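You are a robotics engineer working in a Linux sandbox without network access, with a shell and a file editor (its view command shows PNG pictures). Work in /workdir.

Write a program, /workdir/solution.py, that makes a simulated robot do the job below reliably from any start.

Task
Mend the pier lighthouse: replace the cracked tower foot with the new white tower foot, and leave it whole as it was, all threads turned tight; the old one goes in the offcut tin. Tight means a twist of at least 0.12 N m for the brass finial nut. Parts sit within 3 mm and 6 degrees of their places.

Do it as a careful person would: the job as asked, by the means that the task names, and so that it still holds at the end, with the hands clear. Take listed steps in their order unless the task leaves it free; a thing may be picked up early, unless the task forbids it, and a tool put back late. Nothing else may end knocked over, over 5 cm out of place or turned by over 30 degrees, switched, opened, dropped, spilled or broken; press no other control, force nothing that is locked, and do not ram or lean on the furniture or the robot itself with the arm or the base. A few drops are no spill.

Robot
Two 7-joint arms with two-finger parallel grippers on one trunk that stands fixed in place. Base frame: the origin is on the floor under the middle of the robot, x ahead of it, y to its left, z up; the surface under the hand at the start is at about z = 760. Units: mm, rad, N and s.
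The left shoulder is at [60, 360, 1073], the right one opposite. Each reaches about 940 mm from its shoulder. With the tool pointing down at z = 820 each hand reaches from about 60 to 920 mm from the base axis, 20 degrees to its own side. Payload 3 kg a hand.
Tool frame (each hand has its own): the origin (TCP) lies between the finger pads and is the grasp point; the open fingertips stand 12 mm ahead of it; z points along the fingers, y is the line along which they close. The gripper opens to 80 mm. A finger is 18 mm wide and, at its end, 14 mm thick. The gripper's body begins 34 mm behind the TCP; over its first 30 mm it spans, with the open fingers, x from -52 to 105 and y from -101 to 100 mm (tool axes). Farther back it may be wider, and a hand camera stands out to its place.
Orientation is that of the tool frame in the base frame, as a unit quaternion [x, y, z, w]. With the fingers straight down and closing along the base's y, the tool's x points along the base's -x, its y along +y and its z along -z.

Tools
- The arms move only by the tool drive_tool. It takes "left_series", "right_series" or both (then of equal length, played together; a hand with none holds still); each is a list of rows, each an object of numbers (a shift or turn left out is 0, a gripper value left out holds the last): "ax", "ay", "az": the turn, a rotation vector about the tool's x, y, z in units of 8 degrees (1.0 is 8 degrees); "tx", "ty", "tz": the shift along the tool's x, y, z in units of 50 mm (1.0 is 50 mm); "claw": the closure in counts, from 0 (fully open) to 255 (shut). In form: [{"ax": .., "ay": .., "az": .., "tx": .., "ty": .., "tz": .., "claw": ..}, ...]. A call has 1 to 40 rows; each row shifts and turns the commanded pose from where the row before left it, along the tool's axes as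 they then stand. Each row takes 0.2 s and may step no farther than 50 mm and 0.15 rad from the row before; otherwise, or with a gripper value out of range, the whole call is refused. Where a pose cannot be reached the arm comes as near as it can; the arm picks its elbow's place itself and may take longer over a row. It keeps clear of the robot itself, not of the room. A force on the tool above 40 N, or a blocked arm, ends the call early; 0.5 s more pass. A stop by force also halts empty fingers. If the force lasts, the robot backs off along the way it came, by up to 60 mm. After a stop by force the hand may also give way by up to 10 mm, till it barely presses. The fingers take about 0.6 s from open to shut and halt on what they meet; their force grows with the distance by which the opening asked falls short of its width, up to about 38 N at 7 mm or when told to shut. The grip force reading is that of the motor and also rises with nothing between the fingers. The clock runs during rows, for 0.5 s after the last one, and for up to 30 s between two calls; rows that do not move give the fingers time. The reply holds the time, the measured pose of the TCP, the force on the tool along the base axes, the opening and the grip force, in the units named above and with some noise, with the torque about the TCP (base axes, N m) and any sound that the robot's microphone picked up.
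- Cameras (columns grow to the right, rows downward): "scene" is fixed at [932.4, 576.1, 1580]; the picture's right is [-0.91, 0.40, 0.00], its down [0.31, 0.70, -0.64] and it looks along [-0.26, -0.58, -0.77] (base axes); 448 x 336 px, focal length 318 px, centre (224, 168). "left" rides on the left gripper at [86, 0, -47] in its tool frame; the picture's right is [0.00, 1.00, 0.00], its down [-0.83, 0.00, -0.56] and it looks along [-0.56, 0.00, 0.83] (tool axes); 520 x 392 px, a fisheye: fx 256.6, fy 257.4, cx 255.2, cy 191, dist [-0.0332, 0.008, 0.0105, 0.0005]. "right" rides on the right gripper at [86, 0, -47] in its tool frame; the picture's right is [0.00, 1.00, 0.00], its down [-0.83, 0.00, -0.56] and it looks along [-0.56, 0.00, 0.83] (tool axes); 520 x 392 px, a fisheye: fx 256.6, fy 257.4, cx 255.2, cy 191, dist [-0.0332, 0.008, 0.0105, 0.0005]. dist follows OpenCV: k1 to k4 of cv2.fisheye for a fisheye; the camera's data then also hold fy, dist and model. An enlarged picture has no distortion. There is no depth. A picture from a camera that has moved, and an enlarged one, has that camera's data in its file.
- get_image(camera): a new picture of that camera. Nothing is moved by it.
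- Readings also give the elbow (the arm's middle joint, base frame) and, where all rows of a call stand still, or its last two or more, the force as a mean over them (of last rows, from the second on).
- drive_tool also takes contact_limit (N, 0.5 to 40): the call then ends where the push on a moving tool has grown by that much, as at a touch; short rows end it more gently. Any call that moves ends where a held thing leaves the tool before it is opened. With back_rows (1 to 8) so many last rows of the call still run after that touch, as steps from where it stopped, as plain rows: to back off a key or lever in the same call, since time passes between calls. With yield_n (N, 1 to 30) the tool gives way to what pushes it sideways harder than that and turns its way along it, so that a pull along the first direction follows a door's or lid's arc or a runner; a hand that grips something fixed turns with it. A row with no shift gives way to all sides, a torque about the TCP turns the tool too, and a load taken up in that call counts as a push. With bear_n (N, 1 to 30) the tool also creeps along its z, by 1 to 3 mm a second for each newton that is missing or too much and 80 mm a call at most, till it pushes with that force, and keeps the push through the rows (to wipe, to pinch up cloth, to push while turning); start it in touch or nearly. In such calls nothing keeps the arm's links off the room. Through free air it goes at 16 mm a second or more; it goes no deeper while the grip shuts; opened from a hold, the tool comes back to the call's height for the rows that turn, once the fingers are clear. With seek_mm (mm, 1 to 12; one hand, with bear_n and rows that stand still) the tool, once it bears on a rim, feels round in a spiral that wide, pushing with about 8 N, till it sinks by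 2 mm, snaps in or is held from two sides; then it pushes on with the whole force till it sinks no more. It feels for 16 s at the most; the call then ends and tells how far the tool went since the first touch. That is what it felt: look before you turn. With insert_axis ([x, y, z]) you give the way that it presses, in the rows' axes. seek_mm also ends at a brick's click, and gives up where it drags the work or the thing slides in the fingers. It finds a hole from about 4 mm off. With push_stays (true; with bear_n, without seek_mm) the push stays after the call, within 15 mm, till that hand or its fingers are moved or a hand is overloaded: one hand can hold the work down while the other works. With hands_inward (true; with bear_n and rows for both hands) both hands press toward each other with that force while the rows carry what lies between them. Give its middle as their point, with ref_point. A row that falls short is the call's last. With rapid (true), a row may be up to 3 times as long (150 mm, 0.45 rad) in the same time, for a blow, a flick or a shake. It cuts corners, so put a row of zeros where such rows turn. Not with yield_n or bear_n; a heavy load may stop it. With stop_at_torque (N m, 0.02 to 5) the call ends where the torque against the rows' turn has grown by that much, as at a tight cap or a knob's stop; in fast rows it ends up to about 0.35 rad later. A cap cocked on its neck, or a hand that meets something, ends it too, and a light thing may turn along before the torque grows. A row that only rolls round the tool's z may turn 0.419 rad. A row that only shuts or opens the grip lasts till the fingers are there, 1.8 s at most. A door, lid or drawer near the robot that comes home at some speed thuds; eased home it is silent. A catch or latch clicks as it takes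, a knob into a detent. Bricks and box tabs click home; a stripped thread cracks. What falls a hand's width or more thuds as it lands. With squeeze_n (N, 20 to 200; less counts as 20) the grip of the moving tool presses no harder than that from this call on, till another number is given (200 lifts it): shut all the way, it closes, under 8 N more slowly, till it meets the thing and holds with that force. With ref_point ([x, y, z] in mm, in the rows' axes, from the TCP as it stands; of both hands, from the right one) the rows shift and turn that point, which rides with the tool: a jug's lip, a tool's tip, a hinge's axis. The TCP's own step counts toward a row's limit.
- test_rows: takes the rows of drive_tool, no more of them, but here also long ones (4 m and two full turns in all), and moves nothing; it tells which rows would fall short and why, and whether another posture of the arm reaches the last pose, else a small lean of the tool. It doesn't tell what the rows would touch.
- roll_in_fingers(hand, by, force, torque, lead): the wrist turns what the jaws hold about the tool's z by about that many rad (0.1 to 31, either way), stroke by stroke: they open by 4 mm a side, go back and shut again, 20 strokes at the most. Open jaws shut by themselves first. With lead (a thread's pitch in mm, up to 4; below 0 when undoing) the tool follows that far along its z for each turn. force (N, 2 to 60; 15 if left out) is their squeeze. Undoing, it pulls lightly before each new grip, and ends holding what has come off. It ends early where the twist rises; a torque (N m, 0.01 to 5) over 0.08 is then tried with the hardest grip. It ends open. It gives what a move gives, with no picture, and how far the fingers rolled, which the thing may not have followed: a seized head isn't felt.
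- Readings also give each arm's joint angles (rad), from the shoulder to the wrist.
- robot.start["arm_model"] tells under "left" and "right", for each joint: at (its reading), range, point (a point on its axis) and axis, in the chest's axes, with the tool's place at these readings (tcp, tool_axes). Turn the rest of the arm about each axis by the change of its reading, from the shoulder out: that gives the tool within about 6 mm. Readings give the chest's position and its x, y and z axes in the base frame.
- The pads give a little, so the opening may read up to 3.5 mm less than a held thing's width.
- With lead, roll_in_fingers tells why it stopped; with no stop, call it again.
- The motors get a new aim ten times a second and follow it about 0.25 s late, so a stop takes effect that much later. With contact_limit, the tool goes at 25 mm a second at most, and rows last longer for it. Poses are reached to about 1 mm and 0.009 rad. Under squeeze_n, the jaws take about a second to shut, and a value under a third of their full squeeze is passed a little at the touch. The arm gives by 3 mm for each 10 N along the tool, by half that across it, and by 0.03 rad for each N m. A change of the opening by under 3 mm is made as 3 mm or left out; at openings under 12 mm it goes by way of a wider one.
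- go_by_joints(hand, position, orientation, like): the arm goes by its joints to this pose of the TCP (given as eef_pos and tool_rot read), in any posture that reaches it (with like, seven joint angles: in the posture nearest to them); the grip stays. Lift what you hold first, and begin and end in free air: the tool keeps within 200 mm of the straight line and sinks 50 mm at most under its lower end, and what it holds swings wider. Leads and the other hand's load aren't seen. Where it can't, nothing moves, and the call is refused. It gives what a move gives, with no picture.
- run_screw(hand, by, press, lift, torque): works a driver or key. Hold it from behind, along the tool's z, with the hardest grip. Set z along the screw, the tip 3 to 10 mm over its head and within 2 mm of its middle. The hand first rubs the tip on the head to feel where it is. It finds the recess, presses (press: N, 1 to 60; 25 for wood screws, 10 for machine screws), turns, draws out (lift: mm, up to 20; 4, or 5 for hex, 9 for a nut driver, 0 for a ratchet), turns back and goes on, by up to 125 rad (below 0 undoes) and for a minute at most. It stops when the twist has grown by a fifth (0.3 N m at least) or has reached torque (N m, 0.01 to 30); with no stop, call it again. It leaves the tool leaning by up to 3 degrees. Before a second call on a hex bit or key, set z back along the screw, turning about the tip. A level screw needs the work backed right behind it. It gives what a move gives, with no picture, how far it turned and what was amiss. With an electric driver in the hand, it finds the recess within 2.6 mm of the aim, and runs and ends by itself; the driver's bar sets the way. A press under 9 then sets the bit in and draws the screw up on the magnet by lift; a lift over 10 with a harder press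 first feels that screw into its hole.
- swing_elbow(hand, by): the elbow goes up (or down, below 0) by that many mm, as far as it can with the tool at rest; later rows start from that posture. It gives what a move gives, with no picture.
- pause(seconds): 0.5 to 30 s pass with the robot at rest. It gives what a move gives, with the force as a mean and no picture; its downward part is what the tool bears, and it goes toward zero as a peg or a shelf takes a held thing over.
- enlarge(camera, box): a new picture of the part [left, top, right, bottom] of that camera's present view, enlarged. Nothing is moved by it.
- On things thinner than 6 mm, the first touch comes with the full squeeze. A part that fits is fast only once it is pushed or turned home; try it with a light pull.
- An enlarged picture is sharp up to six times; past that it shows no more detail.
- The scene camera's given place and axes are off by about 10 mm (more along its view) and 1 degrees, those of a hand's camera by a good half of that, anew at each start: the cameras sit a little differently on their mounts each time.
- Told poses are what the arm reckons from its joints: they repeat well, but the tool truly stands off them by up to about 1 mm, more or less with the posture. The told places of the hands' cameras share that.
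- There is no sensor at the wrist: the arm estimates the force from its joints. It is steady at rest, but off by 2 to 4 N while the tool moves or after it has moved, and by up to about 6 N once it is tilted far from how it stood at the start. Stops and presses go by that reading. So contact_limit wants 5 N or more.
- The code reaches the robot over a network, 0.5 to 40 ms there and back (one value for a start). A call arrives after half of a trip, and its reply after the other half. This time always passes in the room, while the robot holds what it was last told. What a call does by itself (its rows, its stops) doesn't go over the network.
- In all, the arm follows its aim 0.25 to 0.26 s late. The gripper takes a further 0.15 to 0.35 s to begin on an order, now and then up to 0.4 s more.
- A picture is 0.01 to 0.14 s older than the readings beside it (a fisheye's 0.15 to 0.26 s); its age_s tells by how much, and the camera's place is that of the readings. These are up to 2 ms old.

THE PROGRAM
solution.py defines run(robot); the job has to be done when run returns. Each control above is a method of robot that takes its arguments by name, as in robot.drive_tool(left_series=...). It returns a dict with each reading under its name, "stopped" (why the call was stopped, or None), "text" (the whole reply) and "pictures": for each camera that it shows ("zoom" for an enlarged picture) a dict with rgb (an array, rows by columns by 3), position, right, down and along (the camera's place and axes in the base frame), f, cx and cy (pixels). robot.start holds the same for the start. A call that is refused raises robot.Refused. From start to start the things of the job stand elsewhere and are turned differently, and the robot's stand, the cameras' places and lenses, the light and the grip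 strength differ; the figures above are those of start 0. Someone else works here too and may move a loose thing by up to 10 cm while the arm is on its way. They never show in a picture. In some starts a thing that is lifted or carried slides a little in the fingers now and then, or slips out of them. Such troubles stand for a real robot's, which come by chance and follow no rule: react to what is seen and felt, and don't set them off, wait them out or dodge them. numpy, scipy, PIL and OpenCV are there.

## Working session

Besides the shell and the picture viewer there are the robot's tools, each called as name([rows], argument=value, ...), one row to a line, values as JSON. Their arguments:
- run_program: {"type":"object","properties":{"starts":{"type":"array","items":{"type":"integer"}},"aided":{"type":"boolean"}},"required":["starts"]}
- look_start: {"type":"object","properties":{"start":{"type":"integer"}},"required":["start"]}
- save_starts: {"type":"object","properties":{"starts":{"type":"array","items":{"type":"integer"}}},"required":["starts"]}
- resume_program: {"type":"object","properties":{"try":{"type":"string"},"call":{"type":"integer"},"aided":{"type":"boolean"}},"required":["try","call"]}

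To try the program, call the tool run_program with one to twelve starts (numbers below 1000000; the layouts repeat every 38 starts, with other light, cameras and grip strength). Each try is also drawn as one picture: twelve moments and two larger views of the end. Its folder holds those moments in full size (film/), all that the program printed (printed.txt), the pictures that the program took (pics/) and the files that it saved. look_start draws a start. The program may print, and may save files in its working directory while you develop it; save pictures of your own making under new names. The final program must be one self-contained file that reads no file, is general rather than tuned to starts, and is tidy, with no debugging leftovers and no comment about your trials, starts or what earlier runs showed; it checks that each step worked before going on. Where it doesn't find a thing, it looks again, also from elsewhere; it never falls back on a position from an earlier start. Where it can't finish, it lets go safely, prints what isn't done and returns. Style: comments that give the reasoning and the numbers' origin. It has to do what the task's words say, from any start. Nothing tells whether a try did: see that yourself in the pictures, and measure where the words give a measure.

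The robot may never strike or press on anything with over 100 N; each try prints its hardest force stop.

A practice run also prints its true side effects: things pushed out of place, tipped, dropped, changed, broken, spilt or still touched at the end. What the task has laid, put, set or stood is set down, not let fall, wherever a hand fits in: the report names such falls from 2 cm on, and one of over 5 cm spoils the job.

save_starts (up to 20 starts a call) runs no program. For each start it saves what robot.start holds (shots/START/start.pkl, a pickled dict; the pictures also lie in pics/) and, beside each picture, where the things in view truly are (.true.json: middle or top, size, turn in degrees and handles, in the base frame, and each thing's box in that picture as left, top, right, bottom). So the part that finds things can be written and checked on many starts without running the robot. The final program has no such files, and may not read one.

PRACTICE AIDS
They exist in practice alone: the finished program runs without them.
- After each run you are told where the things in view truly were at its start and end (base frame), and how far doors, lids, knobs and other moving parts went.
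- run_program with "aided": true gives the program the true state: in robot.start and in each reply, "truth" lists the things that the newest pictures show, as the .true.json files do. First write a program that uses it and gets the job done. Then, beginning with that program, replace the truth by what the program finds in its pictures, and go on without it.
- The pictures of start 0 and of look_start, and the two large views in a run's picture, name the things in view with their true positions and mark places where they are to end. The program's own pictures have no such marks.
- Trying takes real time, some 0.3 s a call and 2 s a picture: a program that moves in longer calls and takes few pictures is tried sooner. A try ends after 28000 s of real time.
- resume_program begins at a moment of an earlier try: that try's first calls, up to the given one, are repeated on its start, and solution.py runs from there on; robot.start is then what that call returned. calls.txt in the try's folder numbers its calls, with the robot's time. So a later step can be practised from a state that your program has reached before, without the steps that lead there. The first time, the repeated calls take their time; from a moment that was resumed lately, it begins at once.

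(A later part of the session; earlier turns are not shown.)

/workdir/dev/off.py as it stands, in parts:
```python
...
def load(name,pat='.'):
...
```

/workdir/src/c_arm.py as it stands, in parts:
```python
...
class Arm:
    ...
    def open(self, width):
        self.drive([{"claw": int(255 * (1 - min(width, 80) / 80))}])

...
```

```bash
cd /workdir && cat src/b3_shapes.py src/d_plan.py src/e_survey.py
```

```text
# -------------------------------------------------------------------------- the shapes
# All measured on enlarged pictures. The pier is a plate with an eight-sided plinth and two decks.

BORE = 2.9              # radius
RAILING = (22.5, 15)    # the gallery's top rail: radius and height
TIP = 145               # the rod's tip over the table
PIER_EDGES = [line((65, 32, 9), (-65, 32, 9), (-65, -32, 9), (65, -32, 9), (65, 32, 9), spacing=3),
              line(*[28.3 * towards(corner * TURN / 8) + 22 * UP for corner in range(9)], spacing=3),
              *[line((25 * end, 11, 21), (63 * end, 11, 21), (63 * end, -11, 21), (25 * end, -11, 21), spacing=3)
                for end in (-1, 1)]]
TIN_RIM = line(*[(54.5 * np.sign(np.cos(angle)), 34.5 * np.sign(np.sin(angle)), 28) + 10 * towards(angle)
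                 for angle in (np.arange(25) + 0.5) * TURN / 24], spacing=3)
TIN = Shape(edges=[TIN_RIM, TIN_RIM * (0.98, 0.98, 0.05)])     # its rim and its floor
ROD_TIP = Shape(((2.5, TIP - 8), (2.5, TIP - 1), (1.5, TIP)), [ring(2.5, TIP - 1), ring(1.5, TIP)])


def stacked(parts):
    return [(radius, part.seat + height) for part in parts for radius, height in part.outline]


def part_shape(part):
    corners = [*part.outline, (BORE, 0)] + [(BORE, part.height)] * (part is not NUT) + [RAILING] * (part is GALLERY)
    return Shape(part.outline, [ring(*corner) for corner in corners])


def tower_shape(parts):
    """The pier with these parts on its rod. The nut only hides things, since its height varies."""
    outline = stacked([part for part in parts if part is not NUT])
    corners = outline + [(RAILING[0], GALLERY.seat + RAILING[1])] * (GALLERY in parts)
    return Shape(outline, PIER_EDGES + [ring(*corner) for corner in corners], stacked(parts))


def waist(part, pose):
    """The middle of the stretch where a part is wide enough to be gripped."""
    heights = [height for radius, height in part.outline if radius > 0.82 * part.radius]
    return placed((min(heights) + max(heights)) / 2 * UP, pose)[0]


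def resting_poses(part, xy):
    """The ways in which a part can rest here: upright, on its side, and on its head or its point."""
    ways = [(0, 0)] + [(yaw, np.pi / 2) for yaw in YAWS]
    ways += [(yaw, np.radians(138)) for yaw in YAWS] if part in (ROOF, NUT) else [(0, np.pi)]
    poses = []
    for direction, tilt in ways:
        lowest = min(height * np.cos(tilt) - radius * np.sin(tilt) for radius, height in part.outline)
        pose = np.array([0, 0, TABLE - lowest, direction, tilt])
        poses.append(pose + [*(xy - waist(part, pose)[:2]), 0, 0, 0])
    return poses


def true_heading(view, part, pose, heading):
    """The heading nearest to the given one at which the part's dark marks lie as in the picture."""
    if not part.marks:
        return heading
    (radius, height), angles = part.marks, np.radians(np.arange(360))
    out = np.array([towards(angle) for angle in angles])
    points = placed(height * UP, pose) + radius * out + np.arange(-2, 3)[:, None, None] * UP
    facing_camera = (out * (view.camera()[0] - points[0])).sum(1)
    level = np.log(view.colours(points).mean((0, 2)) + 10)
    dark = grey_closing(level, int(np.degrees(part.repeat) / 2), mode="wrap") - level
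    wave = facing_camera.clip(0) * view.shows(points[0]) * dark * np.exp(1j * angles * TURN / part.repeat)
    return heading + wrap(np.angle(wave.sum()) * part.repeat / TURN - heading, part.repeat)


def calibrate(views, shape, pose):
    """Find how the camera truly sits on the hand, from views of a thing that stands still.
    The camera's shift turns with the hand and the thing's place doesn't, which tells them apart."""
    step, total = 3, 0
    shifts = around(np.zeros(5), (15, 15, 27, 21, 21), [step] * 5)      # three of the camera, two of the thing
    for view in views:
        scores = match(view, shape, around(pose, (36, 36, 36, 0, 0), [step] * 5), 0.7 * step).reshape(25, 25, 25)
        seeming = shifts[:, 3:] @ np.eye(2, 3) - shifts[:, :3] @ view.camera()[1].T
        total += map_coordinates(scores, (seeming.T + 36) / step, order=1)
    best = shifts[total.argmax()]
    views[0].arm.mount[:3], pose = best[:3], pose + [*best[3:], 0, 0, 0]
    for slack in (3, 1):
        pose = polish(views, shape, pose, (5, 5, 0, 0.1, 0), slack, (4, 4, 10, 1, 1, 1))
    return pose, min(match(view, shape, pose[None], 0.3)[0] for view in views)


# --------------------------------------------------------------------------- the bench

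def turns(pos, liked, lean, step=YAWS[1], cost=0.0):
    """Options (cost, TCP, orientation) for a hand at pos, turned from the liked yaw in such steps."""
    return [(cost + 0.8 * np.sqrt(abs(wrap(turn))), pos, facing(liked + turn, lean))
            for turn in np.arange(0, TURN - 0.01, step)]


class Bench:
    """What is known to be on the table, and where a hand has room among it."""

    def __init__(self):
        self.pier = self.tin = None             # their poses; the rod stands on the pier's middle
        self.stack = [OLD_FOOT, *UPPER_PARTS]   # on the rod, from below
        self.places = {}                        # the poses of the parts on the table or in the tin
        self.headings = {}                      # how these are turned about their axes
        self.bare_votes = self.all_votes = 0.0
        self.free = None                        # distance to the nearest thing; < 0 within things

    def note(self, view):
        bare, weight = bare_table(view)
        self.bare_votes, self.all_votes = self.bare_votes + bare * weight, self.all_votes + weight
        bare = (self.bare_votes > 0.6 * self.all_votes + 0.01).astype(np.uint8)
        outside, inside = (cv2.distanceTransform(mask, cv2.DIST_L2, 5) for mask in (bare, 1 - bare))
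        self.free = CELL * (outside - inside)

    def posts(self, but):
        """The known things as upright cylinders (x, y, radius, height), the tower first."""
        posts = [(*self.pier[:2], 24, 156)]
        posts += [(*(self.pier[:3] + step * towards(self.pier[3]))[:2], 14, 24) for step in (-55, -35, 35, 55)]
        posts += [(x, y, 2, z - TABLE) for x, y, z in placed(TIN_RIM[::3, 0], self.tin)]
        posts += [(*waist(part, pose)[:2], part.radius, max(part.height, 16))
                  for part, pose in self.places.items() if part is not but]
        return np.array(posts)

    def crowding(self, balls, posts, pos):
        """A cost for coming within 15 mm of known things, and a milder one for the others,
        which are taken to be the taller the wider they are."""
        if norm(pos[:2] - self.pier[:2]) < 10:      # working on the tower itself
            posts = posts[1:]
        beside = np.maximum(norm(balls[:, None, :2] - posts[:, :2]) - posts[:, 2], 0)
        above = np.maximum(balls[:, 2:3] - TABLE - posts[:, 3], 0)
        room = (np.hypot(beside, above) - balls[:, 3:]).min()
        unknown = (beside.min(1) > 45) & (norm(balls[:, :2] - pos[:2]) > 45)
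        guessed = np.clip(10 - 2 * on_plan(self.free, balls[:, :2]), 0, 170) * unknown
        return 20 * ramp(room, 15, -8) ** 2 + 3 * ramp(TABLE + guessed - balls[:, 2] + balls[:, 3], 0, 40).max()

    def stance(self, arm, part, options):
        """The TCP and orientation, among the options, that leave the hand and the arm's joints most room."""
        posts, best = self.posts(part), (np.inf, None, None)
        options = [(cost + self.crowding(hand_balls(pos, rot, part.width + 14), posts, pos), pos, rot)
                   for cost, pos, rot in options]
        for cost, pos, rot in sorted(options, key=lambda option: option[0]):
            if cost > best[0] - 0.2:
                break
            joints, room = arm.posture(pos, rot)
            if room > 0:
                room = min(room, arm.posture(at(pos + ASIDE * towards(yaw_of(rot)), CLEAR), rot)[1])
            cost += 6 * ramp(room, 0.6, 0) ** 2 + 3 * self.crowding(arm.wrist_balls(joints), posts, pos)
            if room > 0 and cost < best[0]:
                best = cost, pos, rot
        if best[1] is None:
            raise Trouble("the %s hand can't reach the place of the %s" % (arm.name, part.name))
        return best[1:]

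    def free_spots(self, arms, near):
        """The best few (cost, place) to stand a part: on bare table, apart, and in easy reach."""
        spots = PLAN[::10, ::10].reshape(-1, 2)
        cost = 20 * ramp(on_plan(self.free, spots), 50, 10) ** 2 + norm(spots - near[:2]) / 250
        keep_off = [(self.pier, 130), (self.tin, 130)]
        for pose, apart in keep_off + [(pose, 120 if part is NEW_FOOT else 70) for part, pose in self.places.items()]:
            cost += 20 * ramp(norm(spots - pose[:2]), apart, apart - 25) ** 2
        for arm in arms:
            cost += 10 * ramp(np.abs(norm(spots - arm.shoulder[:2]) - 550), 200, 350) ** 2
        return [(cost[index], spots[index]) for index in np.argsort(cost)[:20]]


# ---------------------------------------------------------------------- finding things

REACH = 810     # from the shoulder; farther out a hand can't lean every way
LOOKOUTS = [np.array([x, y]) for x in (450, 800) for y in (-600, -250, 100, 450)]
# A thing that is there matches by about 0.6, and one that isn't by about 0.1.
# More is asked of a thing that is sought among lookalikes.
THERE, SURELY_THERE = 0.3, 0.45


class Eyes:
    """Finds the things with the hands' cameras and keeps the bench's knowledge of them up to date."""

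    def __init__(self, arms, bench):
        self.arms, self.bench, self.active = arms, bench, arms[0]
        self.workers = arms     # after the survey, only those with a calibrated camera

    def use(self, arm):
        """One arm works at a time, with the other out of its way."""
        for other in self.arms:
            if other is not arm:
                other.rest()
        self.active = arm
        return arm

    def arm_for(self, place, liked):
        return min(self.workers, key=lambda arm: max(norm(place[:2] - arm.shoulder[:2]), REACH) - (arm is liked))

    def look_over(self, spot, yaw):
        """A wide picture with the spot near its middle: the camera looks 34 degrees ahead of the fingers."""
        if not self.active.held:
            self.active.open(max(self.active.gap + 5, 38))      # the fingers may be shut on the rod
        arm = self.use(self.arm_for(spot, self.active))
        out = at(spot, arm.shoulder[2]) - 90 * towards(yaw) - arm.shoulder
        arm.travel(at(arm.shoulder + out * np.clip(norm(out), 380, 740) / norm(out), TABLE + 270), facing(yaw))
        if not arm.held:
            arm.open(80)
        view = arm.look()
        self.bench.note(view)
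        return view

    def likely_places(self, name, near, signs):
        """Yield (picture, place) from three sides of where a thing should be, then from all over the table."""
        lookouts = [(near[:2], yaw) for yaw in (0, 1.1, -1.1)]
        lookouts += [(spot, 0) for spot in sorted(LOOKOUTS, key=lambda spot: norm(spot - near[:2]))]
        for spot, yaw in lookouts:
            try:
                view = self.look_over(spot, yaw)
            except Blocked:
                continue
            for cell in peaks(signs(view) * np.exp(-(norm(PLAN - spot) / 350) ** 2), 8):
                yield view, PLAN[cell]
        raise Trouble("the %s is nowhere to be seen" % name)

    def find_oblong(self, name, near, signs, shape, top, enough):
        """Find the pier or the tin. The first of them that a camera sees also serves to calibrate it."""
        for wide, xy in self.likely_places(name, near, signs):
            arm, raw = wide.arm, not wide.arm.mount.any()
            view = arm.look_at(cage(xy, 95, 0, top))
            poses = [standing(xy, 0, near[3] + turn) for turn in np.arange(-3, 3) * np.pi / 6]
            pose, score = fit(view, shape, poses, (27, 27, 27 * raw, 0.26, 0), 4.5)
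            if score > enough:
                return self.calibrate_on(view, shape, standing(pose, 0, pose[3]), top) if raw else pose

    def calibrate_on(self, view, shape, pose, top):
        arm, views = view.arm, [view]
        arm.travel(at(pose, TABLE + top + 80), facing(0))
        for roll, height in ((-2.35, 80), (-0.8, 25), (2.35, 80), (0.8, 25)):
            arm.move(at(pose, TABLE + top + height))
            arm.drive(arm.roll(roll - arm.rolled))
            views.append(arm.look_at(cage(pose, 75, 0, 28) + cage(pose, 30, top, top)))
        pose, score = calibrate(views, shape, pose)
        if score < THERE:
            arm.mount = np.zeros(6)
            raise Setback("the pictures for calibrating the %s camera disagree" % arm.name)
        return pose

    def find_tower(self):
        stack = self.bench.stack
        self.bench.pier = self.find_oblong("lighthouse", self.bench.pier, lambda view: tower_signs(view, stack),
                                           tower_shape(stack), NUT.seat + NUT.height, THERE)

    def find_tin(self):
        self.bench.tin = self.find_oblong("offcut tin", self.bench.tin, tin_signs, TIN, 80, SURELY_THERE)

    def survey(self, views):
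        """Find everything, beginning with the first pictures, whose cameras disagree by some 20 mm."""
        def best_place(signs):
            layer = sum(blur(cv2.dilate(signs(view), np.ones((9, 9))), 3) for view in views)
            return standing(PLAN[np.unravel_index(layer.argmax(), layer.shape)])

        bench = self.bench
        for view in views:
            bench.note(view)
        bench.tin, bench.pier = best_place(tin_signs), best_place(lambda view: tower_signs(view, bench.stack))
        self.active = self.arm_for(bench.tin, self.active)      # if it can, one arm does it all
        self.find_tower()
        self.find_tin()
        self.workers = [arm for arm in self.arms if arm.mount.any()]
        self.find_part(NEW_FOOT, bench.pier)

    def find_part(self, part, near):
        """Find a part that isn't where it was: back on the rod, or on the table whichever way up."""
        bench, shape, looked_at = self.bench, part_shape(part), None
        its_turn = part.seat == OLD_FOOT.seat + sum(below.height for below in bench.stack)
        for wide, xy in self.likely_places(part.name, near, lambda view: part_signs(view, part)):
            if its_turn and wide is not looked_at and norm(near[:2] - bench.pier[:2]) < 60:
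                looked_at = wide
                if self.height_on_rod(wide.arm.look_at(cage(bench.pier, 30, 20, 160)), part) is not None:
                    return bench.stack.append(part)
            if any(norm(xy - pose[:2]) < 25 for pose in [bench.pier, *bench.places.values()]):
                continue
            view = wide.arm.look_at(cage(xy, part.radius + 20, 0, part.height))
            pose, score = fit(view, shape, resting_poses(part, xy), (15, 15, 0, 0, 0), 2.5, (5, 5, 2, 0.2, 0.1))
            if score > SURELY_THERE and colour_share(wide, part, pose) > 0.15:
                bench.places[part] = pose
                return

    def watch_tower(self, arm, also=()):
        """Look at the tower from where the hand is. The pier is loose, and creeps while it is worked on."""
        bench = self.bench
        view = arm.look_at(cage(bench.pier, 26, 0, 160) + list(also))
        pose, score = fit(view, tower_shape(bench.stack), bench.pier, (6, 6, 0, 0.3, 0))
        if score < THERE:
            self.find_tower()
            raise Setback("the pier wasn't where it had been")
        bench.pier = pose
        return view

    def height_on_rod(self, view, part):
        """How far over its seat a part sits on the rod; None if it isn't there."""
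        pose, score = fit(view, part_shape(part), standing(self.bench.pier, part.seat + 3), (1, 1, 6, 0, 0), 1.0)
        return pose[2] - TABLE - part.seat if score > THERE else None

    def watch_part(self, arm, part, pose):
        """The exact pose of a part that should lie under the open hand."""
        view = arm.look_at(cage(waist(part, pose), 42, 0, part.height))
        upright = abs(pose[4]) < 0.4
        spans = (7.5, 7.5, 1, 0, 0) if upright else (7.5, 7.5, 3, 0.1, 0.03)
        pose, score = fit(view, part_shape(part), pose * [1, 1, 1, 1, not upright], spans)
        if score < THERE:
            raise Setback("the %s wasn't where it had been" % part.name)
        self.bench.headings[part] = true_heading(view, part, pose, self.bench.headings.get(part, self.bench.pier[3]))
        return pose


def held_pose(view, part):
    """How a part sits in the fingers, and how well that matches. It can slide along the pads and tilt
    between them; a tapered one can also tilt toward one of them."""
    shape, yaw, found = part_shape(part), yaw_of(view.rot), []
    undersides = around(-part.grip * UP, (9, 0, 7.5), (1.5, 1.5, 1.5))
    for tilt in np.linspace(-0.24, 0.24, 9):
        poses = np.array([[*place, yaw, tilt, 0] for place in placed(undersides, np.r_[view.pos, yaw, tilt])])
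        doubt = (2, 2, 2, 0, 0.05, 0.05 * (part in (NEW_FOOT, TOWER_TOP)))
        found.append(polish([view], shape, poses[match(view, shape, poses, 1).argmax()], doubt))
    # Tilted into the line of sight, all its rings would match the top one. So the fits are
    # compared by how much of the picture they account for; in doubt, less tilt wins.
    pose = max(found, key=lambda pose: explained(view, shape, pose) * (1 - norm(pose[4:])))
    return pose, match(view, shape, pose[None], 0.3)[0]
```

```bash
cd /workdir && cat src/b_vision.py src/b2_fit.py src/b4_find.py; cat dev/layouts.py dev/fault.py dev/f1.py dev/pr.sh; ls; ls runs 2>/dev/null | tail -5
```

```text
# --------------------------------------------------------------------------- the parts

@dataclass(frozen=True)
class Part:
    """A turned part; sizes were measured on enlarged pictures."""
    name: str
    outline: tuple      # corners (radius, height) from its underside up
    seat: float         # its underside in the lighthouse, over the table
    grip: float         # the TCP over its underside: the pads touch no other part
    width: float        # what the opening reads when it is held
    repeat: float       # it looks the same after this turn
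    colour: tuple       # logarithms of its red, green and blue against the table's
    marks: tuple = ()   # radius and height of its dark windows or bars, which show how it is turned
    lean: float = LEAN

    @property
    def height(self):
        return self.outline[-1][1]

    @property
    def radius(self):
        return max(radius for radius, _ in self.outline)


FOOT_OUTLINE = ((22, 0), (22, 8.3), (18.5, 36))
NUT_OUTLINE = ((8, 0), (10, 1.7), (10, 11), (2.9, 15), (1.4, 20))
OLD_FOOT = Part("cracked foot", FOOT_OUTLINE, 22, 30, 40.5, TURN / 6, (0.1, 0.05, -0.2))
NEW_FOOT = Part("new foot", FOOT_OUTLINE, 22, 30, 40.5, TURN / 6, (0.3, 0.37, 0.45), (19.7, 24.5))
TOWER_TOP = Part("red tower top", ((18.4, 0), (16, 30)), 58, 24, 33.5, TURN / 24, (0, -1.1, -1.1))
GALLERY = Part("gallery", ((20, 0), (23, 2), (23, 9)), 88, 15.5, 45, TURN / 16, (-1.2, -1.15, -1.05))
LANTERN = Part("lantern", ((13, 0), (13, 7.6), (13, 24)), 97, 23, 25, TURN / 8, (-1.3, -1.2, -1.1), (13, 12))
ROOF = Part("roof", ((17, 0), (17, 8), (3, 15)), 121, 15.5, 33, TURN / 24, (-0.9, -0.25, -0.4))
NUT = Part("finial nut", NUT_OUTLINE, 136, 13.5, 19, TURN / 20, (-0.4, -0.6, -1.45), lean=0.0)
UPPER_PARTS = [TOWER_TOP, GALLERY, LANTERN, ROOF, NUT]


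# ------------------------------------------------------------------------ the pictures

class View:
    """A picture with its camera. A hand's camera sits a few mm off its given place:
    mount holds that shift and its turn (in 1/100 rad), both in the picture's axes."""

    def __init__(self, picture, arm=None):
        self.lens, self.arm, self.fields = picture, arm, {}
        self.rgb = picture["rgb"].astype(np.float32)
        self.told_axes = Rotation.from_matrix(
            np.transpose([picture[axis] for axis in ("right", "down", "along")])).as_matrix()
        if arm:
            self.pos, self.rot, self.gap, self.held = arm.pos, arm.rot, arm.gap, arm.held

    def camera(self):
        if not self.arm:
            return np.array(self.lens["position"], float), self.told_axes
        shift, turn = self.arm.mount[:3], self.arm.mount[3:] / 100
        return self.pos + self.rot @ CAMERA + self.told_axes @ shift, self.told_axes @ rotation(turn)

    def project(self, points):
        (eye, axes), lens = self.camera(), self.lens
        x, y, z = np.moveaxis((points - eye) @ axes, -1, 0)
        if lens.get("model") == "fisheye":
            across = np.hypot(x, y) + 1e-9
            angle = np.arctan2(across, z)
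            scale = angle * np.polyval([*lens["dist"][::-1], 1], angle ** 2) / across
        else:
            scale = 1 / np.maximum(z, 1)
        return np.stack([lens["cx"] + lens["f"] * x * scale,
                         lens["cy"] + lens.get("fy", lens["f"]) * y * scale], -1)

    def shows(self, points):
        """Which points lie in the frame and aren't behind the fingers, the palm or a held part."""
        pixels = self.project(points)
        shown = ((pixels > 3) & (pixels < np.array(self.rgb.shape[1::-1]) - 4)).all(-1)
        if self.arm:
            eye, way = (self.camera()[0] - self.pos) @ self.rot, (points - self.camera()[0]) @ self.rot
            inner, outer = self.gap / 2 - 2, self.gap / 2 + 30
            for box in (((-12, inner, -40), (12, outer, 14)), ((-12, -outer, -40), (12, -inner, 14)),
                        ((-26, -105, -100), (26, 105, -31))):
                crossings = (np.array(box) - eye) / (way[..., None, :] + 1e-9)
                shown &= crossings.min(-2).max(-1).clip(0) > crossings.max(-2).min(-1).clip(None, 1)
            if self.held:
                to_part = (self.held.height / 2 - self.held.grip) * self.rot[2] - eye
                beside = norm(np.cross(way, to_part)) / norm(way) > self.held.radius + 2
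                shown &= beside | (norm(way - to_part) < 40)
        return shown

    def colours(self, points):
        return sample(self.rgb, self.project(points))

    def pixel_size(self, point):
        return norm(point - self.camera()[0]) / self.lens["f"]

    def edge_field(self, spread):
        """The picture's edge directions, spread by so many pixels and scaled back to full strength."""
        spread = round(spread, 1)
        if not self.fields:
            self.fields[0] = edge_directions(self.rgb)
        if spread not in self.fields:
            self.fields[spread] = blur(self.fields[0], spread) * np.hypot(spread, 1) / 2.5
        return self.fields[spread]


def edge_directions(rgb):
    """Cosine and sine of twice the edges' direction. Faint and strong edges count alike,
    so the light doesn't matter, and the grain, which runs all ways, cancels out."""
    level = np.log(blur(rgb, 1) + 25)
    x, y = cv2.Sobel(level, -1, 1, 0) / 8, cv2.Sobel(level, -1, 0, 1) / 8
    xx, xy, yy = (x * x).mean(2), (x * y).mean(2), (y * y).mean(2)
    return np.dstack([xx - yy, 2 * xy]) / (blur(xx + yy, 2.5) + 0.012 ** 2)[..., None]


def sample(image, pixels):
    """The image at a table of pixel places."""
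    return cv2.remap(image, np.clip(pixels, -9, 999).astype(np.float32), None, cv2.INTER_LINEAR)


CELL = 2.0
PLAN = np.stack(np.meshgrid(np.arange(200, 1100, CELL), np.arange(-900, 900, CELL), indexing="ij"), -1)


def plan_view(view, height):
    """The picture redrawn from above for one height over the table, and where it is valid."""
    points = np.dstack([PLAN, np.full(PLAN.shape[:2], TABLE + height)])
    return view.colours(points), view.shows(points)


def on_plan(layer, xy):
    cells = np.clip(((xy - PLAN[0, 0]) / CELL).round().astype(int), 0, np.array(layer.shape[:2]) - 1)
    return layer[cells[..., 0], cells[..., 1]]


def bare_table(view):
    """Where a picture shows bare table, its one big smooth patch, and how well it sees there."""
    rgb, shown = plan_view(view, 0)
    level = np.log(rgb + 15)
    rough = blur(np.abs(blur(level, 1) - blur(level, 4)).max(2), 2) > 0.028
    _, labels, stats, _ = cv2.connectedComponentsWithStats(rough.astype(np.uint8))
    rough &= stats[labels, cv2.CC_STAT_AREA] > 70       # smaller marks are the wood's own
    smooth = cv2.morphologyEx((shown & ~rough).astype(np.uint8), cv2.MORPH_OPEN, np.ones((5, 5)))
    _, labels = cv2.connectedComponents(smooth, connectivity=4)
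    light = np.bincount(labels.ravel(), (rgb.mean(2) * smooth).ravel())
    eye = view.camera()[0]
    detail = view.lens["f"] * (eye[2] - TABLE) / (norm(PLAN - eye[:2]) ** 2 + (eye[2] - TABLE) ** 2)
    return labels == light.argmax(), shown * detail ** 2


# ---------------------------------------------------------------------- outline fitting
# A pose is (x, y, z, direction, tilt): a thing's underside, and its axis tilted toward that
# direction. A held part has a sixth figure, its tilt to the side. Edges are pairs of points
# close together, in the thing's own frame.

def axes_of(poses):
    return Rotation.from_euler("ZYX"[:poses.shape[-1] - 3], poses[..., 3:]).as_matrix()


def placed(points, poses):
    """Points of a thing in the base frame, for one pose or for a table of poses."""
    return points @ np.swapaxes(axes_of(poses), -1, -2) + poses[..., None, :3]


def standing(xy, height=0.0, direction=0.0):
    return np.array([xy[0], xy[1], TABLE + height, direction, 0.0])


def line(*corners, spacing=2.0):
    edges = []
    for start, end in zip(np.array(corners[:-1], float), np.array(corners[1:], float)):
        count = int(norm(end - start) / spacing) + 1
        points = start + (np.arange(count)[:, None] + 0.5) / count * (end - start)
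        edges.append(np.stack([points, points + (end - start) / 1000], 1))
    return np.vstack(edges)


def ring(radius, height):
    angles = np.linspace(0, TURN, int(6 + 3.5 * radius), endpoint=False)[:, None] + [0, 0.001]
    return np.stack([radius * np.cos(angles), radius * np.sin(angles), np.full_like(angles, height)], -1)


class Shape:
    """What a camera sees of a thing: its edges, and the flanks of a turned body."""

    def __init__(self, outline=(), edges=(), cover=None):
        self.outline, self.edges = outline, edges
        self.cover = outline if cover is None else cover    # the turned body that hides edges

    def hidden(self, points, eye):
        if not len(self.cover):
            return np.zeros(len(points), bool)
        way = (eye - points) / norm(eye - points)[:, None]
        ray = points + np.arange(1, 160, 1.5)[:, None, None] * way
        radii, heights = np.transpose(self.cover)
        return (norm(ray[..., :2]) < np.interp(ray[..., 2], heights, radii, 0, 0) - 0.15).any(0)

    def seen(self, view, pose):
        """The edges in sight when the thing has about this pose."""
        eye = (view.camera()[0] - pose[:3]) @ axes_of(pose)
        edges = list(self.edges)
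        for (low_radius, low), (high_radius, high) in zip(self.outline, self.outline[1:]):
            # A cone's flanks are where the line of sight grazes it.
            cosine = (low_radius + (high_radius - low_radius) / (high - low + 1e-6) * (eye[2] - low)) / norm(eye[:2])
            if high - low > 2 and abs(cosine) < 1:
                for side in (-1, 1):
                    out = towards(np.arctan2(eye[1], eye[0]) + side * np.arccos(cosine))
                    edges.append(line(low_radius * out + low * UP, high_radius * out + high * UP))
        edges = np.vstack(edges)
        return edges[~self.hidden(edges[:, 0], eye) & view.shows(placed(edges[:, 0], pose))]


def drawn(view, edges, poses):
    """Where the edges fall in the picture, and their normals there."""
    pixels = view.project(placed(edges[:, 0], poses))
    along = view.project(placed(edges[:, 1], poses)) - pixels
    return pixels, along[..., ::-1] * [1, -1] / (norm(along)[..., None] + 1e-12)


def response(field, pixels, normals):
    """How clearly the picture has edges with these normals at these places."""
    found, (x, y) = sample(field, pixels), np.moveaxis(normals, -1, 0)
    return found[..., 0] * (x * x - y * y) + found[..., 1] * 2 * x * y


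def match(view, shape, poses, slack):
    """For poses alike, how well the shape's edges lie on the picture's, give or take slack mm."""
    middle = poses[len(poses) // 2]
    edges = shape.seen(view, middle)
    if len(edges) < 12:
        return np.zeros(len(poses))
    field = view.edge_field(slack / view.pixel_size(middle[:3]))
    return np.concatenate([response(field, *drawn(view, edges, some)).mean(1)
                           for some in np.array_split(poses, len(poses) // 500 + 1)])


def evidence(view, shape, pose):
    """For each edge in sight: its place in the picture (in mm), its normal, and how clearly it is there."""
    size, edges = view.pixel_size(pose[:3]), shape.seen(view, pose)
    if len(edges) < 12:
        return np.eye(2), np.eye(2), np.zeros(2)
    pixels, normals = drawn(view, edges, pose)
    return pixels * size, normals, response(view.edge_field(0.3 / size), pixels[None], normals)[0]


def sureness(view, shape, pose):
    """The match in the direction where it is worst: edges that all run one way prove nothing."""
    _, normals, clear = evidence(view, shape, pose)
    return np.linalg.eigvals(np.linalg.solve(normals.T @ normals + np.eye(2), normals.T * clear @ normals)).real.min()


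def explained(view, shape, pose):
    """How much of the picture's edges a pose accounts for; lines that fall together count once."""
    places, _, clear = evidence(view, shape, pose)
    return (clear / np.exp(-(norm(places[:, None] - places) / 2) ** 2).sum(1)).sum()


def around(pose, spans, steps):
    """A grid of poses up to spans away."""
    ranges = [np.arange(-(span // step), span // step + 1) * step for span, step in zip(spans, steps)]
    return pose + np.stack(np.meshgrid(*ranges, indexing="ij"), -1).reshape(-1, len(pose))


def search(view, shape, pose, spans, step):
    """The best pose on a grid of this step; a turn counts by the way of a point 40 mm out."""
    poses = around(pose, spans, [step, step, step, step / 40, step / 40])
    return poses[match(view, shape, poses, 0.7 * step).argmax()]


def polish(views, shape, pose, doubt, slack=1.2, mount_doubt=np.zeros(6)):
    """Draw a shape onto the nearest edges of the pictures by least squares, with ever less slack.
    Doubt says how far each figure of the pose, or of the camera's mount, may be off."""
    arm, doubt = views[0].arm, np.diag(np.r_[doubt, mount_doubt])
    first, ways = np.r_[pose, arm.mount], doubt[doubt.any(1)]
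    shares = np.zeros(len(ways))

    def adopt(some):
        values = first + some @ ways
        arm.mount = values[-6:]
        return values[:-6]

    for width in np.geomspace(slack, 0.25, 16):
        stiffness, pull = np.eye(len(ways)), -shares
        for view in views:
            pose = adopt(shares)
            edges = shape.seen(view, pose)
            if len(edges) < 12:
                continue
            pixels, normals = drawn(view, edges, pose)
            steps = np.linspace(-2.5, 2.5, 31)[:, None]
            offsets = steps * max(width / view.pixel_size(pose[:3]), 1.2)
            weights = response(view.edge_field(0), pixels + offsets[..., None] * normals, normals)
            weights = weights.clip(0) ** 2 * np.exp(-steps ** 2 / 2) / 15
            slopes = np.array([((drawn(view, edges, adopt(shares + nudge))[0] - pixels) * normals).sum(1) * 1000
                               for nudge in np.eye(len(ways)) / 1000])
            stiffness += slopes * weights.sum(0) @ slopes.T
            pull = pull + slopes @ (weights * offsets).sum(0)
        shares = shares + np.linalg.solve(stiffness, pull)
    return adopt(shares)


def fit(view, shape, poses, spans, step=1.5, doubt=None):
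    """The pose that matches best within about spans of any of the given ones, and how well it does."""
    rough = [search(view, shape, pose, spans, step) for pose in np.atleast_2d(poses)]
    rough.sort(key=lambda pose: -match(view, shape, pose[None], 0.7 * step)[0])
    fine = [polish([view], shape, pose, doubt or spans, step) for pose in rough[:6]]
    return max(((pose, sureness(view, shape, pose)) for pose in fine), key=lambda pair: pair[1])


# ------------------------------------------------------------- searching wide pictures

SEA = (-1.35, -0.75, -0.5)      # the colour of the pier's plate, as with the parts


def plan_match(view, edges, directions=(0.0,), slack=2.0):
    """How well level edges lie on the picture's, for each of their directions and each place on the plan."""
    rgb, shown = plan_view(view, edges[0, 0, 2])
    shown = cv2.erode(shown.astype(np.uint8), np.ones((5, 5)))
    field = blur(edge_directions(rgb) * shown[..., None], slack / CELL)
    field /= np.maximum(norm(field), 0.7)[..., None]    # a whole faint outline beats half a strong one
    reach, layers = int(norm(edges[:, 0, :2]).max() / CELL) + 1, []
    for direction in directions:
        start, end = np.moveaxis(edges @ rotation(direction * UP).T, 1, 0)[..., :2]
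        angle = 2 * np.arctan2(*(end - start).T[::-1])
        kernel = np.zeros((2 * reach + 1, 2 * reach + 1, 2), np.float32)
        np.add.at(kernel, tuple((start.T / CELL + reach).round().astype(int)), np.c_[np.cos(angle), -np.sin(angle)])
        layers.append(sum(cv2.filter2D(field[..., k], -1, kernel[..., k] / len(edges)) for k in (0, 1)))
    return np.array(layers)


def wood_colour(view):
    """The table's colour at each place. Against it, the lamps and the camera's cast drop out."""
    level, bare = np.log(plan_view(view, 0)[0] + 10), bare_table(view)[0]
    return (blur(level * bare[..., None], 35) + np.median(level[bare], 0) / 1000) / (blur(bare, 35) + 0.001)[..., None]


def likeness(rgb, wood, colour):
    """How much pixels look like a colour; the stronger a colour, the more it varies."""
    off = np.log(rgb + 10) - wood - colour
    shade = off.mean(-1)
    return np.exp(-(norm(off - shade[..., None]) / (0.13 + 0.25 * np.ptp(colour))) ** 4
                  - (shade / (0.3 + 0.4 * abs(np.mean(colour)))) ** 4)


def patches(view, wood, colour, height, radius):
    """Where on the plan there is a patch of this colour and size at this height."""
    rgb, shown = plan_view(view, height)
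    like = likeness(rgb, wood, colour) * shown
    return (blur(like, 0.5 * radius / CELL) - blur(like, 1.5 * radius / CELL)).clip(0)


def tower_signs(view, parts):
    """The sea round the pier, under the green and the red of the tower."""
    wood = wood_colour(view)
    tower = sum(patches(view, wood, part.colour, part.seat + 8, part.radius)
                for part in (TOWER_TOP, ROOF, ROOF) if part in parts)
    return np.sqrt(patches(view, wood, SEA, 8, 60)) * (0.05 + tower)


def tin_signs(view):
    return plan_match(view, TIN_RIM, np.arange(30) * np.pi / 30).max(0).clip(0) ** 3


def part_signs(view, part):
    """A round edge of the part's size, best round a patch of its colour; in shade, white looks like the table."""
    radius, height = max(part.outline, key=lambda corner: corner[0] + corner[1] / 2)
    roundness = plan_match(view, ring(radius, height))[0].clip(0)
    return roundness ** 2 * (0.2 + patches(view, wood_colour(view), part.colour, height, radius))


def colour_share(view, part, pose):
    """How much of a part, if it had this pose, would have its colour."""
    points = placed(np.vstack([ring(0.6 * radius, height)[:, 0] for radius, height in part.outline]), pose)
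    return likeness(view.colours(points[None]), on_plan(wood_colour(view), pose[:2]), part.colour).mean()


def peaks(layer, count):
    """The cells of the highest few summits on the plan, 30 mm apart or more."""
    tops = np.argwhere((layer == cv2.dilate(layer, np.ones((31, 31)))) & (layer > 0))
    return sorted(map(tuple, tops), key=lambda cell: -layer[cell])[:count]



LAYOUTS = {0: [761.0, -169.0], 1: [693.0, -62.0], 2: [436.0, -154.0], 3: [473.0, -147.0], 4: [587.0, -53.0], 5: [410.0, -58.0], 6: [698.0, -73.0], 7: [440.0, -113.0], 8: [569.0, -85.0], 9: [613.0, -117.0], 10: [393.0, -199.0], 11: [617.0, -77.0], 12: [437.0, -134.0], 13: [479.0, -100.0], 14: [410.0, -158.0], 15: [457.0, -146.0], 16: [442.0, 52.0], 17: [787.0, -186.0], 18: [641.0, -89.0], 19: [473.0, -31.0], 20: [700.0, -59.0], 21: [416.0, -113.0], 22: [541.0, -105.0], 23: [474.0, -55.0], 24: [613.0, -81.0], 25: [432.0, -187.0], 26: [663.0, -142.0], 27: [362.0, -174.0], 28: [475.0, -74.0], 29: [497.0, -17.0], 30: [473.0, -74.0], 31: [457.0, -148.0], 32: [501.0, -91.0], 33: [593.0, -66.0], 34: [512.0, -88.0], 35: [383.0, -166.0], 36: [407.0, -75.0], 37: [801.0, -138.0]}

import re
def layout(): return min(LAYOUTS, key=lambda k: norm(np.array(SPY.log[0][3]['model pier']['centre'][:2]) - LAYOUTS[k]))
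COUNT = {}
def inject(s, name, k):
    if name != 'drive_tool': return
    for pat, nth in FAULTS.get(layout(), ()):
        if re.search(pat, s.tag):
            COUNT[pat] = COUNT.get(pat, 0) + 1
            if COUNT[pat] == nth:
                key = [a for a in k if 'series' in a][0]; say('DROP', s.tag, s.last[key[:-6] + 'eef_pos'])
                s.r.drive_tool(**{key: [{'claw': 40}]}); s.r.drive_tool(**{key: [{'claw': 255}]})
HOOK.append(inject)
def probe(job):
    for n in (0, 2, 4, 7, 10, 14, 21):
        job.grip_nut(0); h, t = job.bench.pier[3], tru(NUT)[3] - tru('model pier')[3]
        job.turn_nut(-0.1, n * GIVE); job.eyes.watch_tower(job.arm)
        say('probe', n, 'pier turned %.2f' % (job.bench.pier[3] - h), 'nut', tru(NUT)[3] - tru('model pier')[3] - t)
        if job.bench.pier[3] - h < 0.03: break
_steps = Job.steps
def steps(s):
    L = _steps(s); P = [('probe', lambda: probe(s), None)]
    return L[:1] + P + L[1:-1] + P + L[-1:] if layout() in PROBE else L
Job.steps = steps

FAULTS = {1: [('take_off/park/approach:finial', 2)], 2: [('take_off/park/approach:roof', 2)], 3: [('take_off/park/approach:lantern', 2)], 4: [('thread/approach:red', 3)], 5: [('thread/approach:gallery', 3)], 6: [('thread/approach:new', 1), ('thread/approach:lantern', 3)]}
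PROBE = (0, 7)
#!/bin/bash
grep -v '^$' /workdir/runs/$1/printed.txt | cut -c1-${2:-200}
__pycache__
data
dev
mont.py
pics
runs
shots
solution.py
src
start0
tab.py
tab2.py
v
020_start6
020_start7
021_start100
022_start100
022_start102
```

```bash
cd /workdir && dev/pr.sh 022_start100 260; dev/pr.sh 022_start102 260; cat dev/tight.py; cd dev; python3 tight.py 020 | cut -c1-260; python3 tight.py 019 | cut -c1-260
```

```text
 10  19.5   fit find_oblong [617. -72. 750. -33.   0.] 0.45
 28  40.0 calibrated right [-6.77  4.26 -7.69  0.24 -0.75 -0.28] [613.72 -80.99 760.   -32.59   0.  ]
 28  40.0 survey [0.72 0.01 0.   0.41 0.  ] [-8.  8.  0. 96.  0.]
(-0.1 0) grip 19.6
(0.1 0) (0.3 0)   ! 59 : roll_in_fingers None the twist at the wrist rose to the torque asked for
T 0.03 rel 39 pier -33 0.035 the twist at the wrist rose to the torque asked for
(0.4 0)   ! 70 : roll_in_fingers None the twist at the wrist rose to the torque asked for
T 0.06 rel 13 pier -34 0.314 the twist at the wrist rose to the torque asked for
(0.1 0) (0.4 0)   ! 93 : roll_in_fingers None the twist at the wrist rose to the torque asked for
T 0.08 rel 5 pier -34 0.489 the twist at the wrist rose to the torque asked for
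(0.3 0) (0.5 0)   ! 116 : roll_in_fingers None the twist at the wrist rose to the torque asked for
T 0.1 rel -3 pier -38 0.977 the twist at the wrist rose to the torque asked for
(0.2 0) (0.4 0)   ! 139 : roll_in_fingers None the twist at the wrist rose to the torque asked for
T 0.12 rel -10 pier -38 0.838 the twist at the wrist rose to the torque asked for
(0.3 0) (0.4 0) T 0.15 rel -20 pier -39 1.501 None
(0.5 0) (0.5 0)   ! 185 : roll_in_fingers None the twist at the wrist rose to the torque asked for
T 0.12 rel -9 pier -42 0.82 the twist at the wrist rose to the torque asked for
(0.3 0) (0.6 0) T 0.2 rel -19 pier -42 1.501 None
(0.4 0) (0.7 0) free 24/-42:-1 12/-42:-1 6/-42:0 -6/-42:0 -18/-42:0 -17/-44:0 909.6 19.2
(0.2 0) (0.6 0) roof 24/-44:5 10/-44:6 -4/-44:7 -18/-44:6 -33/-44:6 -46/-44:7 -60/-44:5 -74/-44:8 -88/-44:8 -99/-44:5 906.3 19.4
(0.5 0) (0.4 0) fast -33/-44:5 -100/-44:7 906.4 19.4
(0.3 0) (0.5 0) roof25 21/-44:13 7/-44:11 -8/-44:12 -22/-44:12 -37/-44:11 -51/-44:11 -66/-44:11 -80/-44:11 -94/-44:12 -108/-44:11 906.5 19.4
The lighthouse is mended and the cracked foot is in the tin.
384 426.1 cpu 47.510319755999994
 10  20.4   fit find_oblong [ 665. -141.  755.  -49.    0.] 0.47
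 28  41.1 calibrated right [ 1.69  0.54 -2.63  0.04 -0.43 -1.16] [ 662.41 -140.65  760.    -48.33    0.  ]
 28  41.1 survey [-0.59  1.35  0.   -0.33  0.  ] [ 606. -610.  760.    0.    0.]
(0.1 0) grip 36.5
(0.3 0) (0.6 0)   ! 59 : roll_in_fingers None the twist at the wrist rose to the torque asked for
T 0.03 rel 37 pier -48 0.035 the twist at the wrist rose to the torque asked for
(0.2 0)   ! 70 : roll_in_fingers None the twist at the wrist rose to the torque asked for
T 0.06 rel 16 pier -48 0.314 the twist at the wrist rose to the torque asked for
(0.3 0) (0.5 0)   ! 93 : roll_in_fingers None the twist at the wrist rose to the torque asked for
T 0.08 rel 3 pier -48 0.489 the twist at the wrist rose to the torque asked for
(0.2 0) (0.6 0)   ! 116 : roll_in_fingers None the twist at the wrist rose to the torque asked for
T 0.1 rel -3 pier -47 0.838 the twist at the wrist rose to the torque asked for
(0.0 0) (0.6 0)   ! 139 : roll_in_fingers None the twist at the wrist rose to the torque asked for
T 0.12 rel -9 pier -47 0.838 the twist at the wrist rose to the torque asked for
(0.2 0) (0.7 0) T 0.15 rel -26 pier -47 1.501 None
(0.2 0) (0.4 0)   ! 185 : roll_in_fingers None the twist at the wrist rose to the torque asked for
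T 0.12 rel -9 pier -47 0.838 the twist at the wrist rose to the torque asked for
(0.2 0) (0.2 0) T 0.2 rel -25 pier -48 1.501 None
(0.1 0) (0.4 0) free 25/-48:0 11/-48:0 -3/-48:0 -14/-48:0 -22/-51:0 -23/-63:0 909.7 18.9
(0.3 0) (0.7 0) roof 25/-63:7 11/-63:7 -4/-63:7 -18/-63:7 -32/-63:7 -47/-63:6 -61/-63:7 -75/-63:7 -90/-63:6 -104/-63:8 907.1 19.2
(0.5 0) (0.5 0) fast -26/-64:7 -95/-64:8 907.1 18.9
(0.2 0) (0.7 0) roof25 28/-63:13 13/-63:14 -1/-63:14 -16/-63:12 -30/-63:14 -43/-64:13 -57/-64:13 -72/-64:13 -86/-64:11 -100/-64:12 906.6 19.2
The lighthouse is mended and the cracked foot is in the tin.
384 425.4 cpu 47.760830577
import pickle,sys,glob,numpy as np
for pat in sys.argv[1:]:
  for run in sorted(glob.glob('/workdir/runs/%s*'%pat)):
    L=pickle.load(open(run+'/log.pkl','rb')); F=[f for f in pickle.load(open(run+'/fits.pkl','rb')) if f[1]=='watch_tower' and 'tighten' in f[2]]
    out=[]
    for a,b in zip(F,F[1:]):
        if 'grip_nut' in b[2]: out.append('|'); continue
        rel=[L[f[0]][3]['brass finial nut']['yaw']-L[f[0]][3]['model pier']['yaw'] if L[f[0]][3] else 0 for f in (a,b)]
        out.append('%d/%d'%(round((a[3][3]-b[3][3])*57.3),-((rel[1]-rel[0]+180)%360-180)))
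    if out: print(run[-8:],' '.join(out[-(60 if run.endswith('100') else 16):]),'grip',max(l[2]['right_grasp_force'] for l in L[F[-3][0]:]),'fz',L[F[-3][0]][2]['right_ft_force'][2]-L[F[-1][0]][2]['right_ft_force'][2])
0_start0 | | 1/12 0/13 -1/11 0/13 0/13 1/12 0/13 0/12 0/13 0/12 0/13 0/12 6/3 0/0 grip 38.6 fz 3.9
0_start1 0/12 0/13 0/12 0/13 0/13 0/12 0/13 0/13 0/11 0/9 0/7 0/1 0/3 0/0 6/0 0/0 grip 30.2 fz 1.7
start113 0/12 0/13 0/13 0/12 0/8 0/0 0/1 0/0 0/1 0/1 1/1 0/1 1/0 0/0 3/0 0/0 grip 23.2 fz -0.9
_start17 0/13 0/12 0/13 0/12 -2/13 1/13 0/12 0/13 0/12 1/12 0/11 0/11 0/4 2/1 5/2 0/0 grip 33.4 fz 1.4000000000000001
0_start2 0/13 0/13 0/12 0/13 0/13 0/12 0/13 0/12 0/13 0/11 2/6 0/0 0/1 1/0 2/3 0/0 grip 33.5 fz 2.1
0_start3 0/13 0/12 0/13 0/12 0/13 0/12 0/13 0/13 0/12 0/10 0/0 0/6 0/4 0/0 6/0 0/0 grip 26.9 fz 0.7000000000000001
0_start4 0/13 0/12 0/13 0/13 0/13 0/12 0/13 0/12 0/13 0/12 1/11 0/11 0/3 0/3 7/2 0/0 grip 37.2 fz 4.2
0_start5 1/12 -1/13 0/13 0/12 0/13 0/12 0/12 0/13 0/13 1/11 0/13 -1/10 0/10 1/1 3/2 0/0 grip 37.9 fz 5.2
0_start7 | | 0/13 0/13 0/12 0/13 0/12 0/13 0/12 0/13 0/13 0/12 0/13 0/12 3/7 0/0 grip 33.5 fz 2.4000000000000004
start100 | | | | | | | 0/12 0/13 0/13 0/13 0/13 0/13 1/12 0/13 0/13 0/12 0/12 0/11 0/0 0/2 0/1 1/0 0/0 0/0 0/0 -1/1 1/0 0/2 0/-1 0/0 | 0/0 0/1 0/0 0/0 0/0 0/0 0/0 0/0 0/1 0/1 0/0 0/0 0/11 4/0 0/0 grip 20.6 fz 0.4
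start101 0/12 0/13 0/13 0/12 1/13 0/13 0/11 0/13 -1/11 0/12 0/5 0/2 1/5 0/0 6/1 0/0 grip 23.6 fz -0.09999999999999998
start102 0/12 0/13 0/13 0/12 0/13 0/13 0/13 0/12 0/13 0/12 0/13 0/12 0/8 1/0 3/1 0/0 grip 37.1 fz 1.9
start107 0/12 0/13 0/13 0/13 0/12 0/13 0/13 0/12 0/13 0/12 0/11 0/2 0/0 0/1 5/0 0/0 grip 25.1 fz 0.0
```

```bash
cd /workdir && python3 - <<'E'
import pickle, numpy as np
for r in ('022_start100','022_start102'):
    L=pickle.load(open(f'runs/{r}/log.pkl','rb'))
    last=None
    for i,(tag,rep,st,tr,name,k) in enumerate(L):
        if name=='enlarge' and 'green roof' in tr:
            v=tuple(int(round(tr[n]['yaw'])) for n in ('model pier','cracked tower foot','red tower top','black gallery','yellow lantern','green roof','brass finial nut'))
            if last is None or v[:-1]!=last[:-1]: print(r,i,v, st['right_eef_pos'][2])
            last=v
    print([ (k, rep['text'][-400:]) for tag,rep,st,tr,name,k in L if name=='roll_in_fingers'][4])
E
```

```text
022_start100 10 (-33, -33, -33, -33, -33, -33, -33) 1029.9
022_start100 72 (-34, -34, -34, -34, -34, -34, -21) 909.4
022_start100 118 (-38, -38, -38, -38, -38, -38, -41) 908.9
022_start100 164 (-39, -39, -39, -39, -39, -39, -59) 909.8
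022_start100 187 (-42, -42, -42, -42, -42, -42, -51) 909.2
022_start100 248 (-44, -44, -44, -44, -44, -44, -61) 909.6
022_start100 274 (-44, -43, -43, -43, -43, -44, -20) 906.2
022_start100 277 (-44, -43, -43, -43, -44, -44, -34) 906.2
022_start100 280 (-44, -43, -43, -44, -44, -44, -48) 906.4
022_start100 283 (-44, -44, -44, -44, -44, -44, -62) 906.4
022_start100 289 (-44, -44, -44, -44, -44, -45, -90) 906.4
022_start100 315 (-44, -44, -44, -44, -44, -44, -6) 907.1
022_start100 356 (-44, -44, -44, -44, -44, -45, -23) 906.6
022_start100 359 (-44, -44, -44, -44, -45, -45, -37) 906.5
022_start100 362 (-44, -45, -45, -45, -45, -45, -52) 906.5
({'hand': 'right', 'by': 1.5, 'force': 15, 'torque': 0.12, 'lead': 0.8}, ', -0.79, -0.05]\nright_ft_torque: [0.07, 0.2, 0.04]\nright_finger_gap: 31.3\nright_grasp_force: 0.0\nright_joint angles: [0.047, 0.454, 0.449, 1.939, -0.262, 0.808, -0.641]\nright_elbow: [263.0, -315.2, 1324.9]\nchest position: [-0.2, -0.2, 1073.1]\nchest axes: [[1.0, 0.0, 0.0], [0.0, 1.0, 0.0], [0.0, 0.0, 1.0]]\nfingers rolled: 0.838\nstrokes: 2\nstopped: the twist at the wrist rose to the torque asked for')
022_start102 10 (-48, -48, -48, -48, -48, -48, -48) 1029.8
022_start102 118 (-47, -47, -47, -47, -47, -47, -50) 909.4
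022_start102 210 (-48, -48, -48, -48, -48, -48, -73) 909.9
022_start102 245 (-51, -51, -51, -51, -51, -51, -73) 909.8
022_start102 248 (-63, -63, -63, -63, -63, -63, -86) 909.7
022_start102 262 (-63, -63, -63, -63, -62, -62, -23) 907.8
022_start102 266 (-63, -63, -63, -63, -63, -63, -23) 903.2
022_start102 327 (-64, -64, -64, -64, -64, -64, -90) 907.3
022_start102 344 (-63, -64, -64, -64, -64, -64, -24) 907.8
022_start102 362 (-63, -64, -64, -64, -64, -65, -64) 906.9
022_start102 365 (-63, -64, -64, -64, -65, -67, -79) 906.9
022_start102 368 (-63, -64, -64, -65, -65, -67, -93) 906.8
022_start102 371 (-64, -65, -65, -65, -65, -67, -107) 906.8
022_start102 374 (-64, -65, -65, -65, -65, -69, -121) 906.8
022_start102 383 (-64, -65, -65, -65, -65, -70, -164) 906.6
({'hand': 'right', 'by': 1.5, 'force': 15, 'torque': 0.12, 'lead': 0.8}, ' -1.46, -0.87]\nright_ft_torque: [0.22, 0.21, -0.04]\nright_finger_gap: 31.1\nright_grasp_force: 0.0\nright_joint angles: [-0.009, 0.496, 0.389, 1.857, -0.244, 0.836, -0.644]\nright_elbow: [277.1, -330.0, 1314.9]\nchest position: [0.0, 0.1, 1073.2]\nchest axes: [[1.0, 0.0, 0.0], [0.0, 1.0, 0.0], [0.0, 0.0, 1.0]]\nfingers rolled: 0.838\nstrokes: 2\nstopped: the twist at the wrist rose to the torque asked for')
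```

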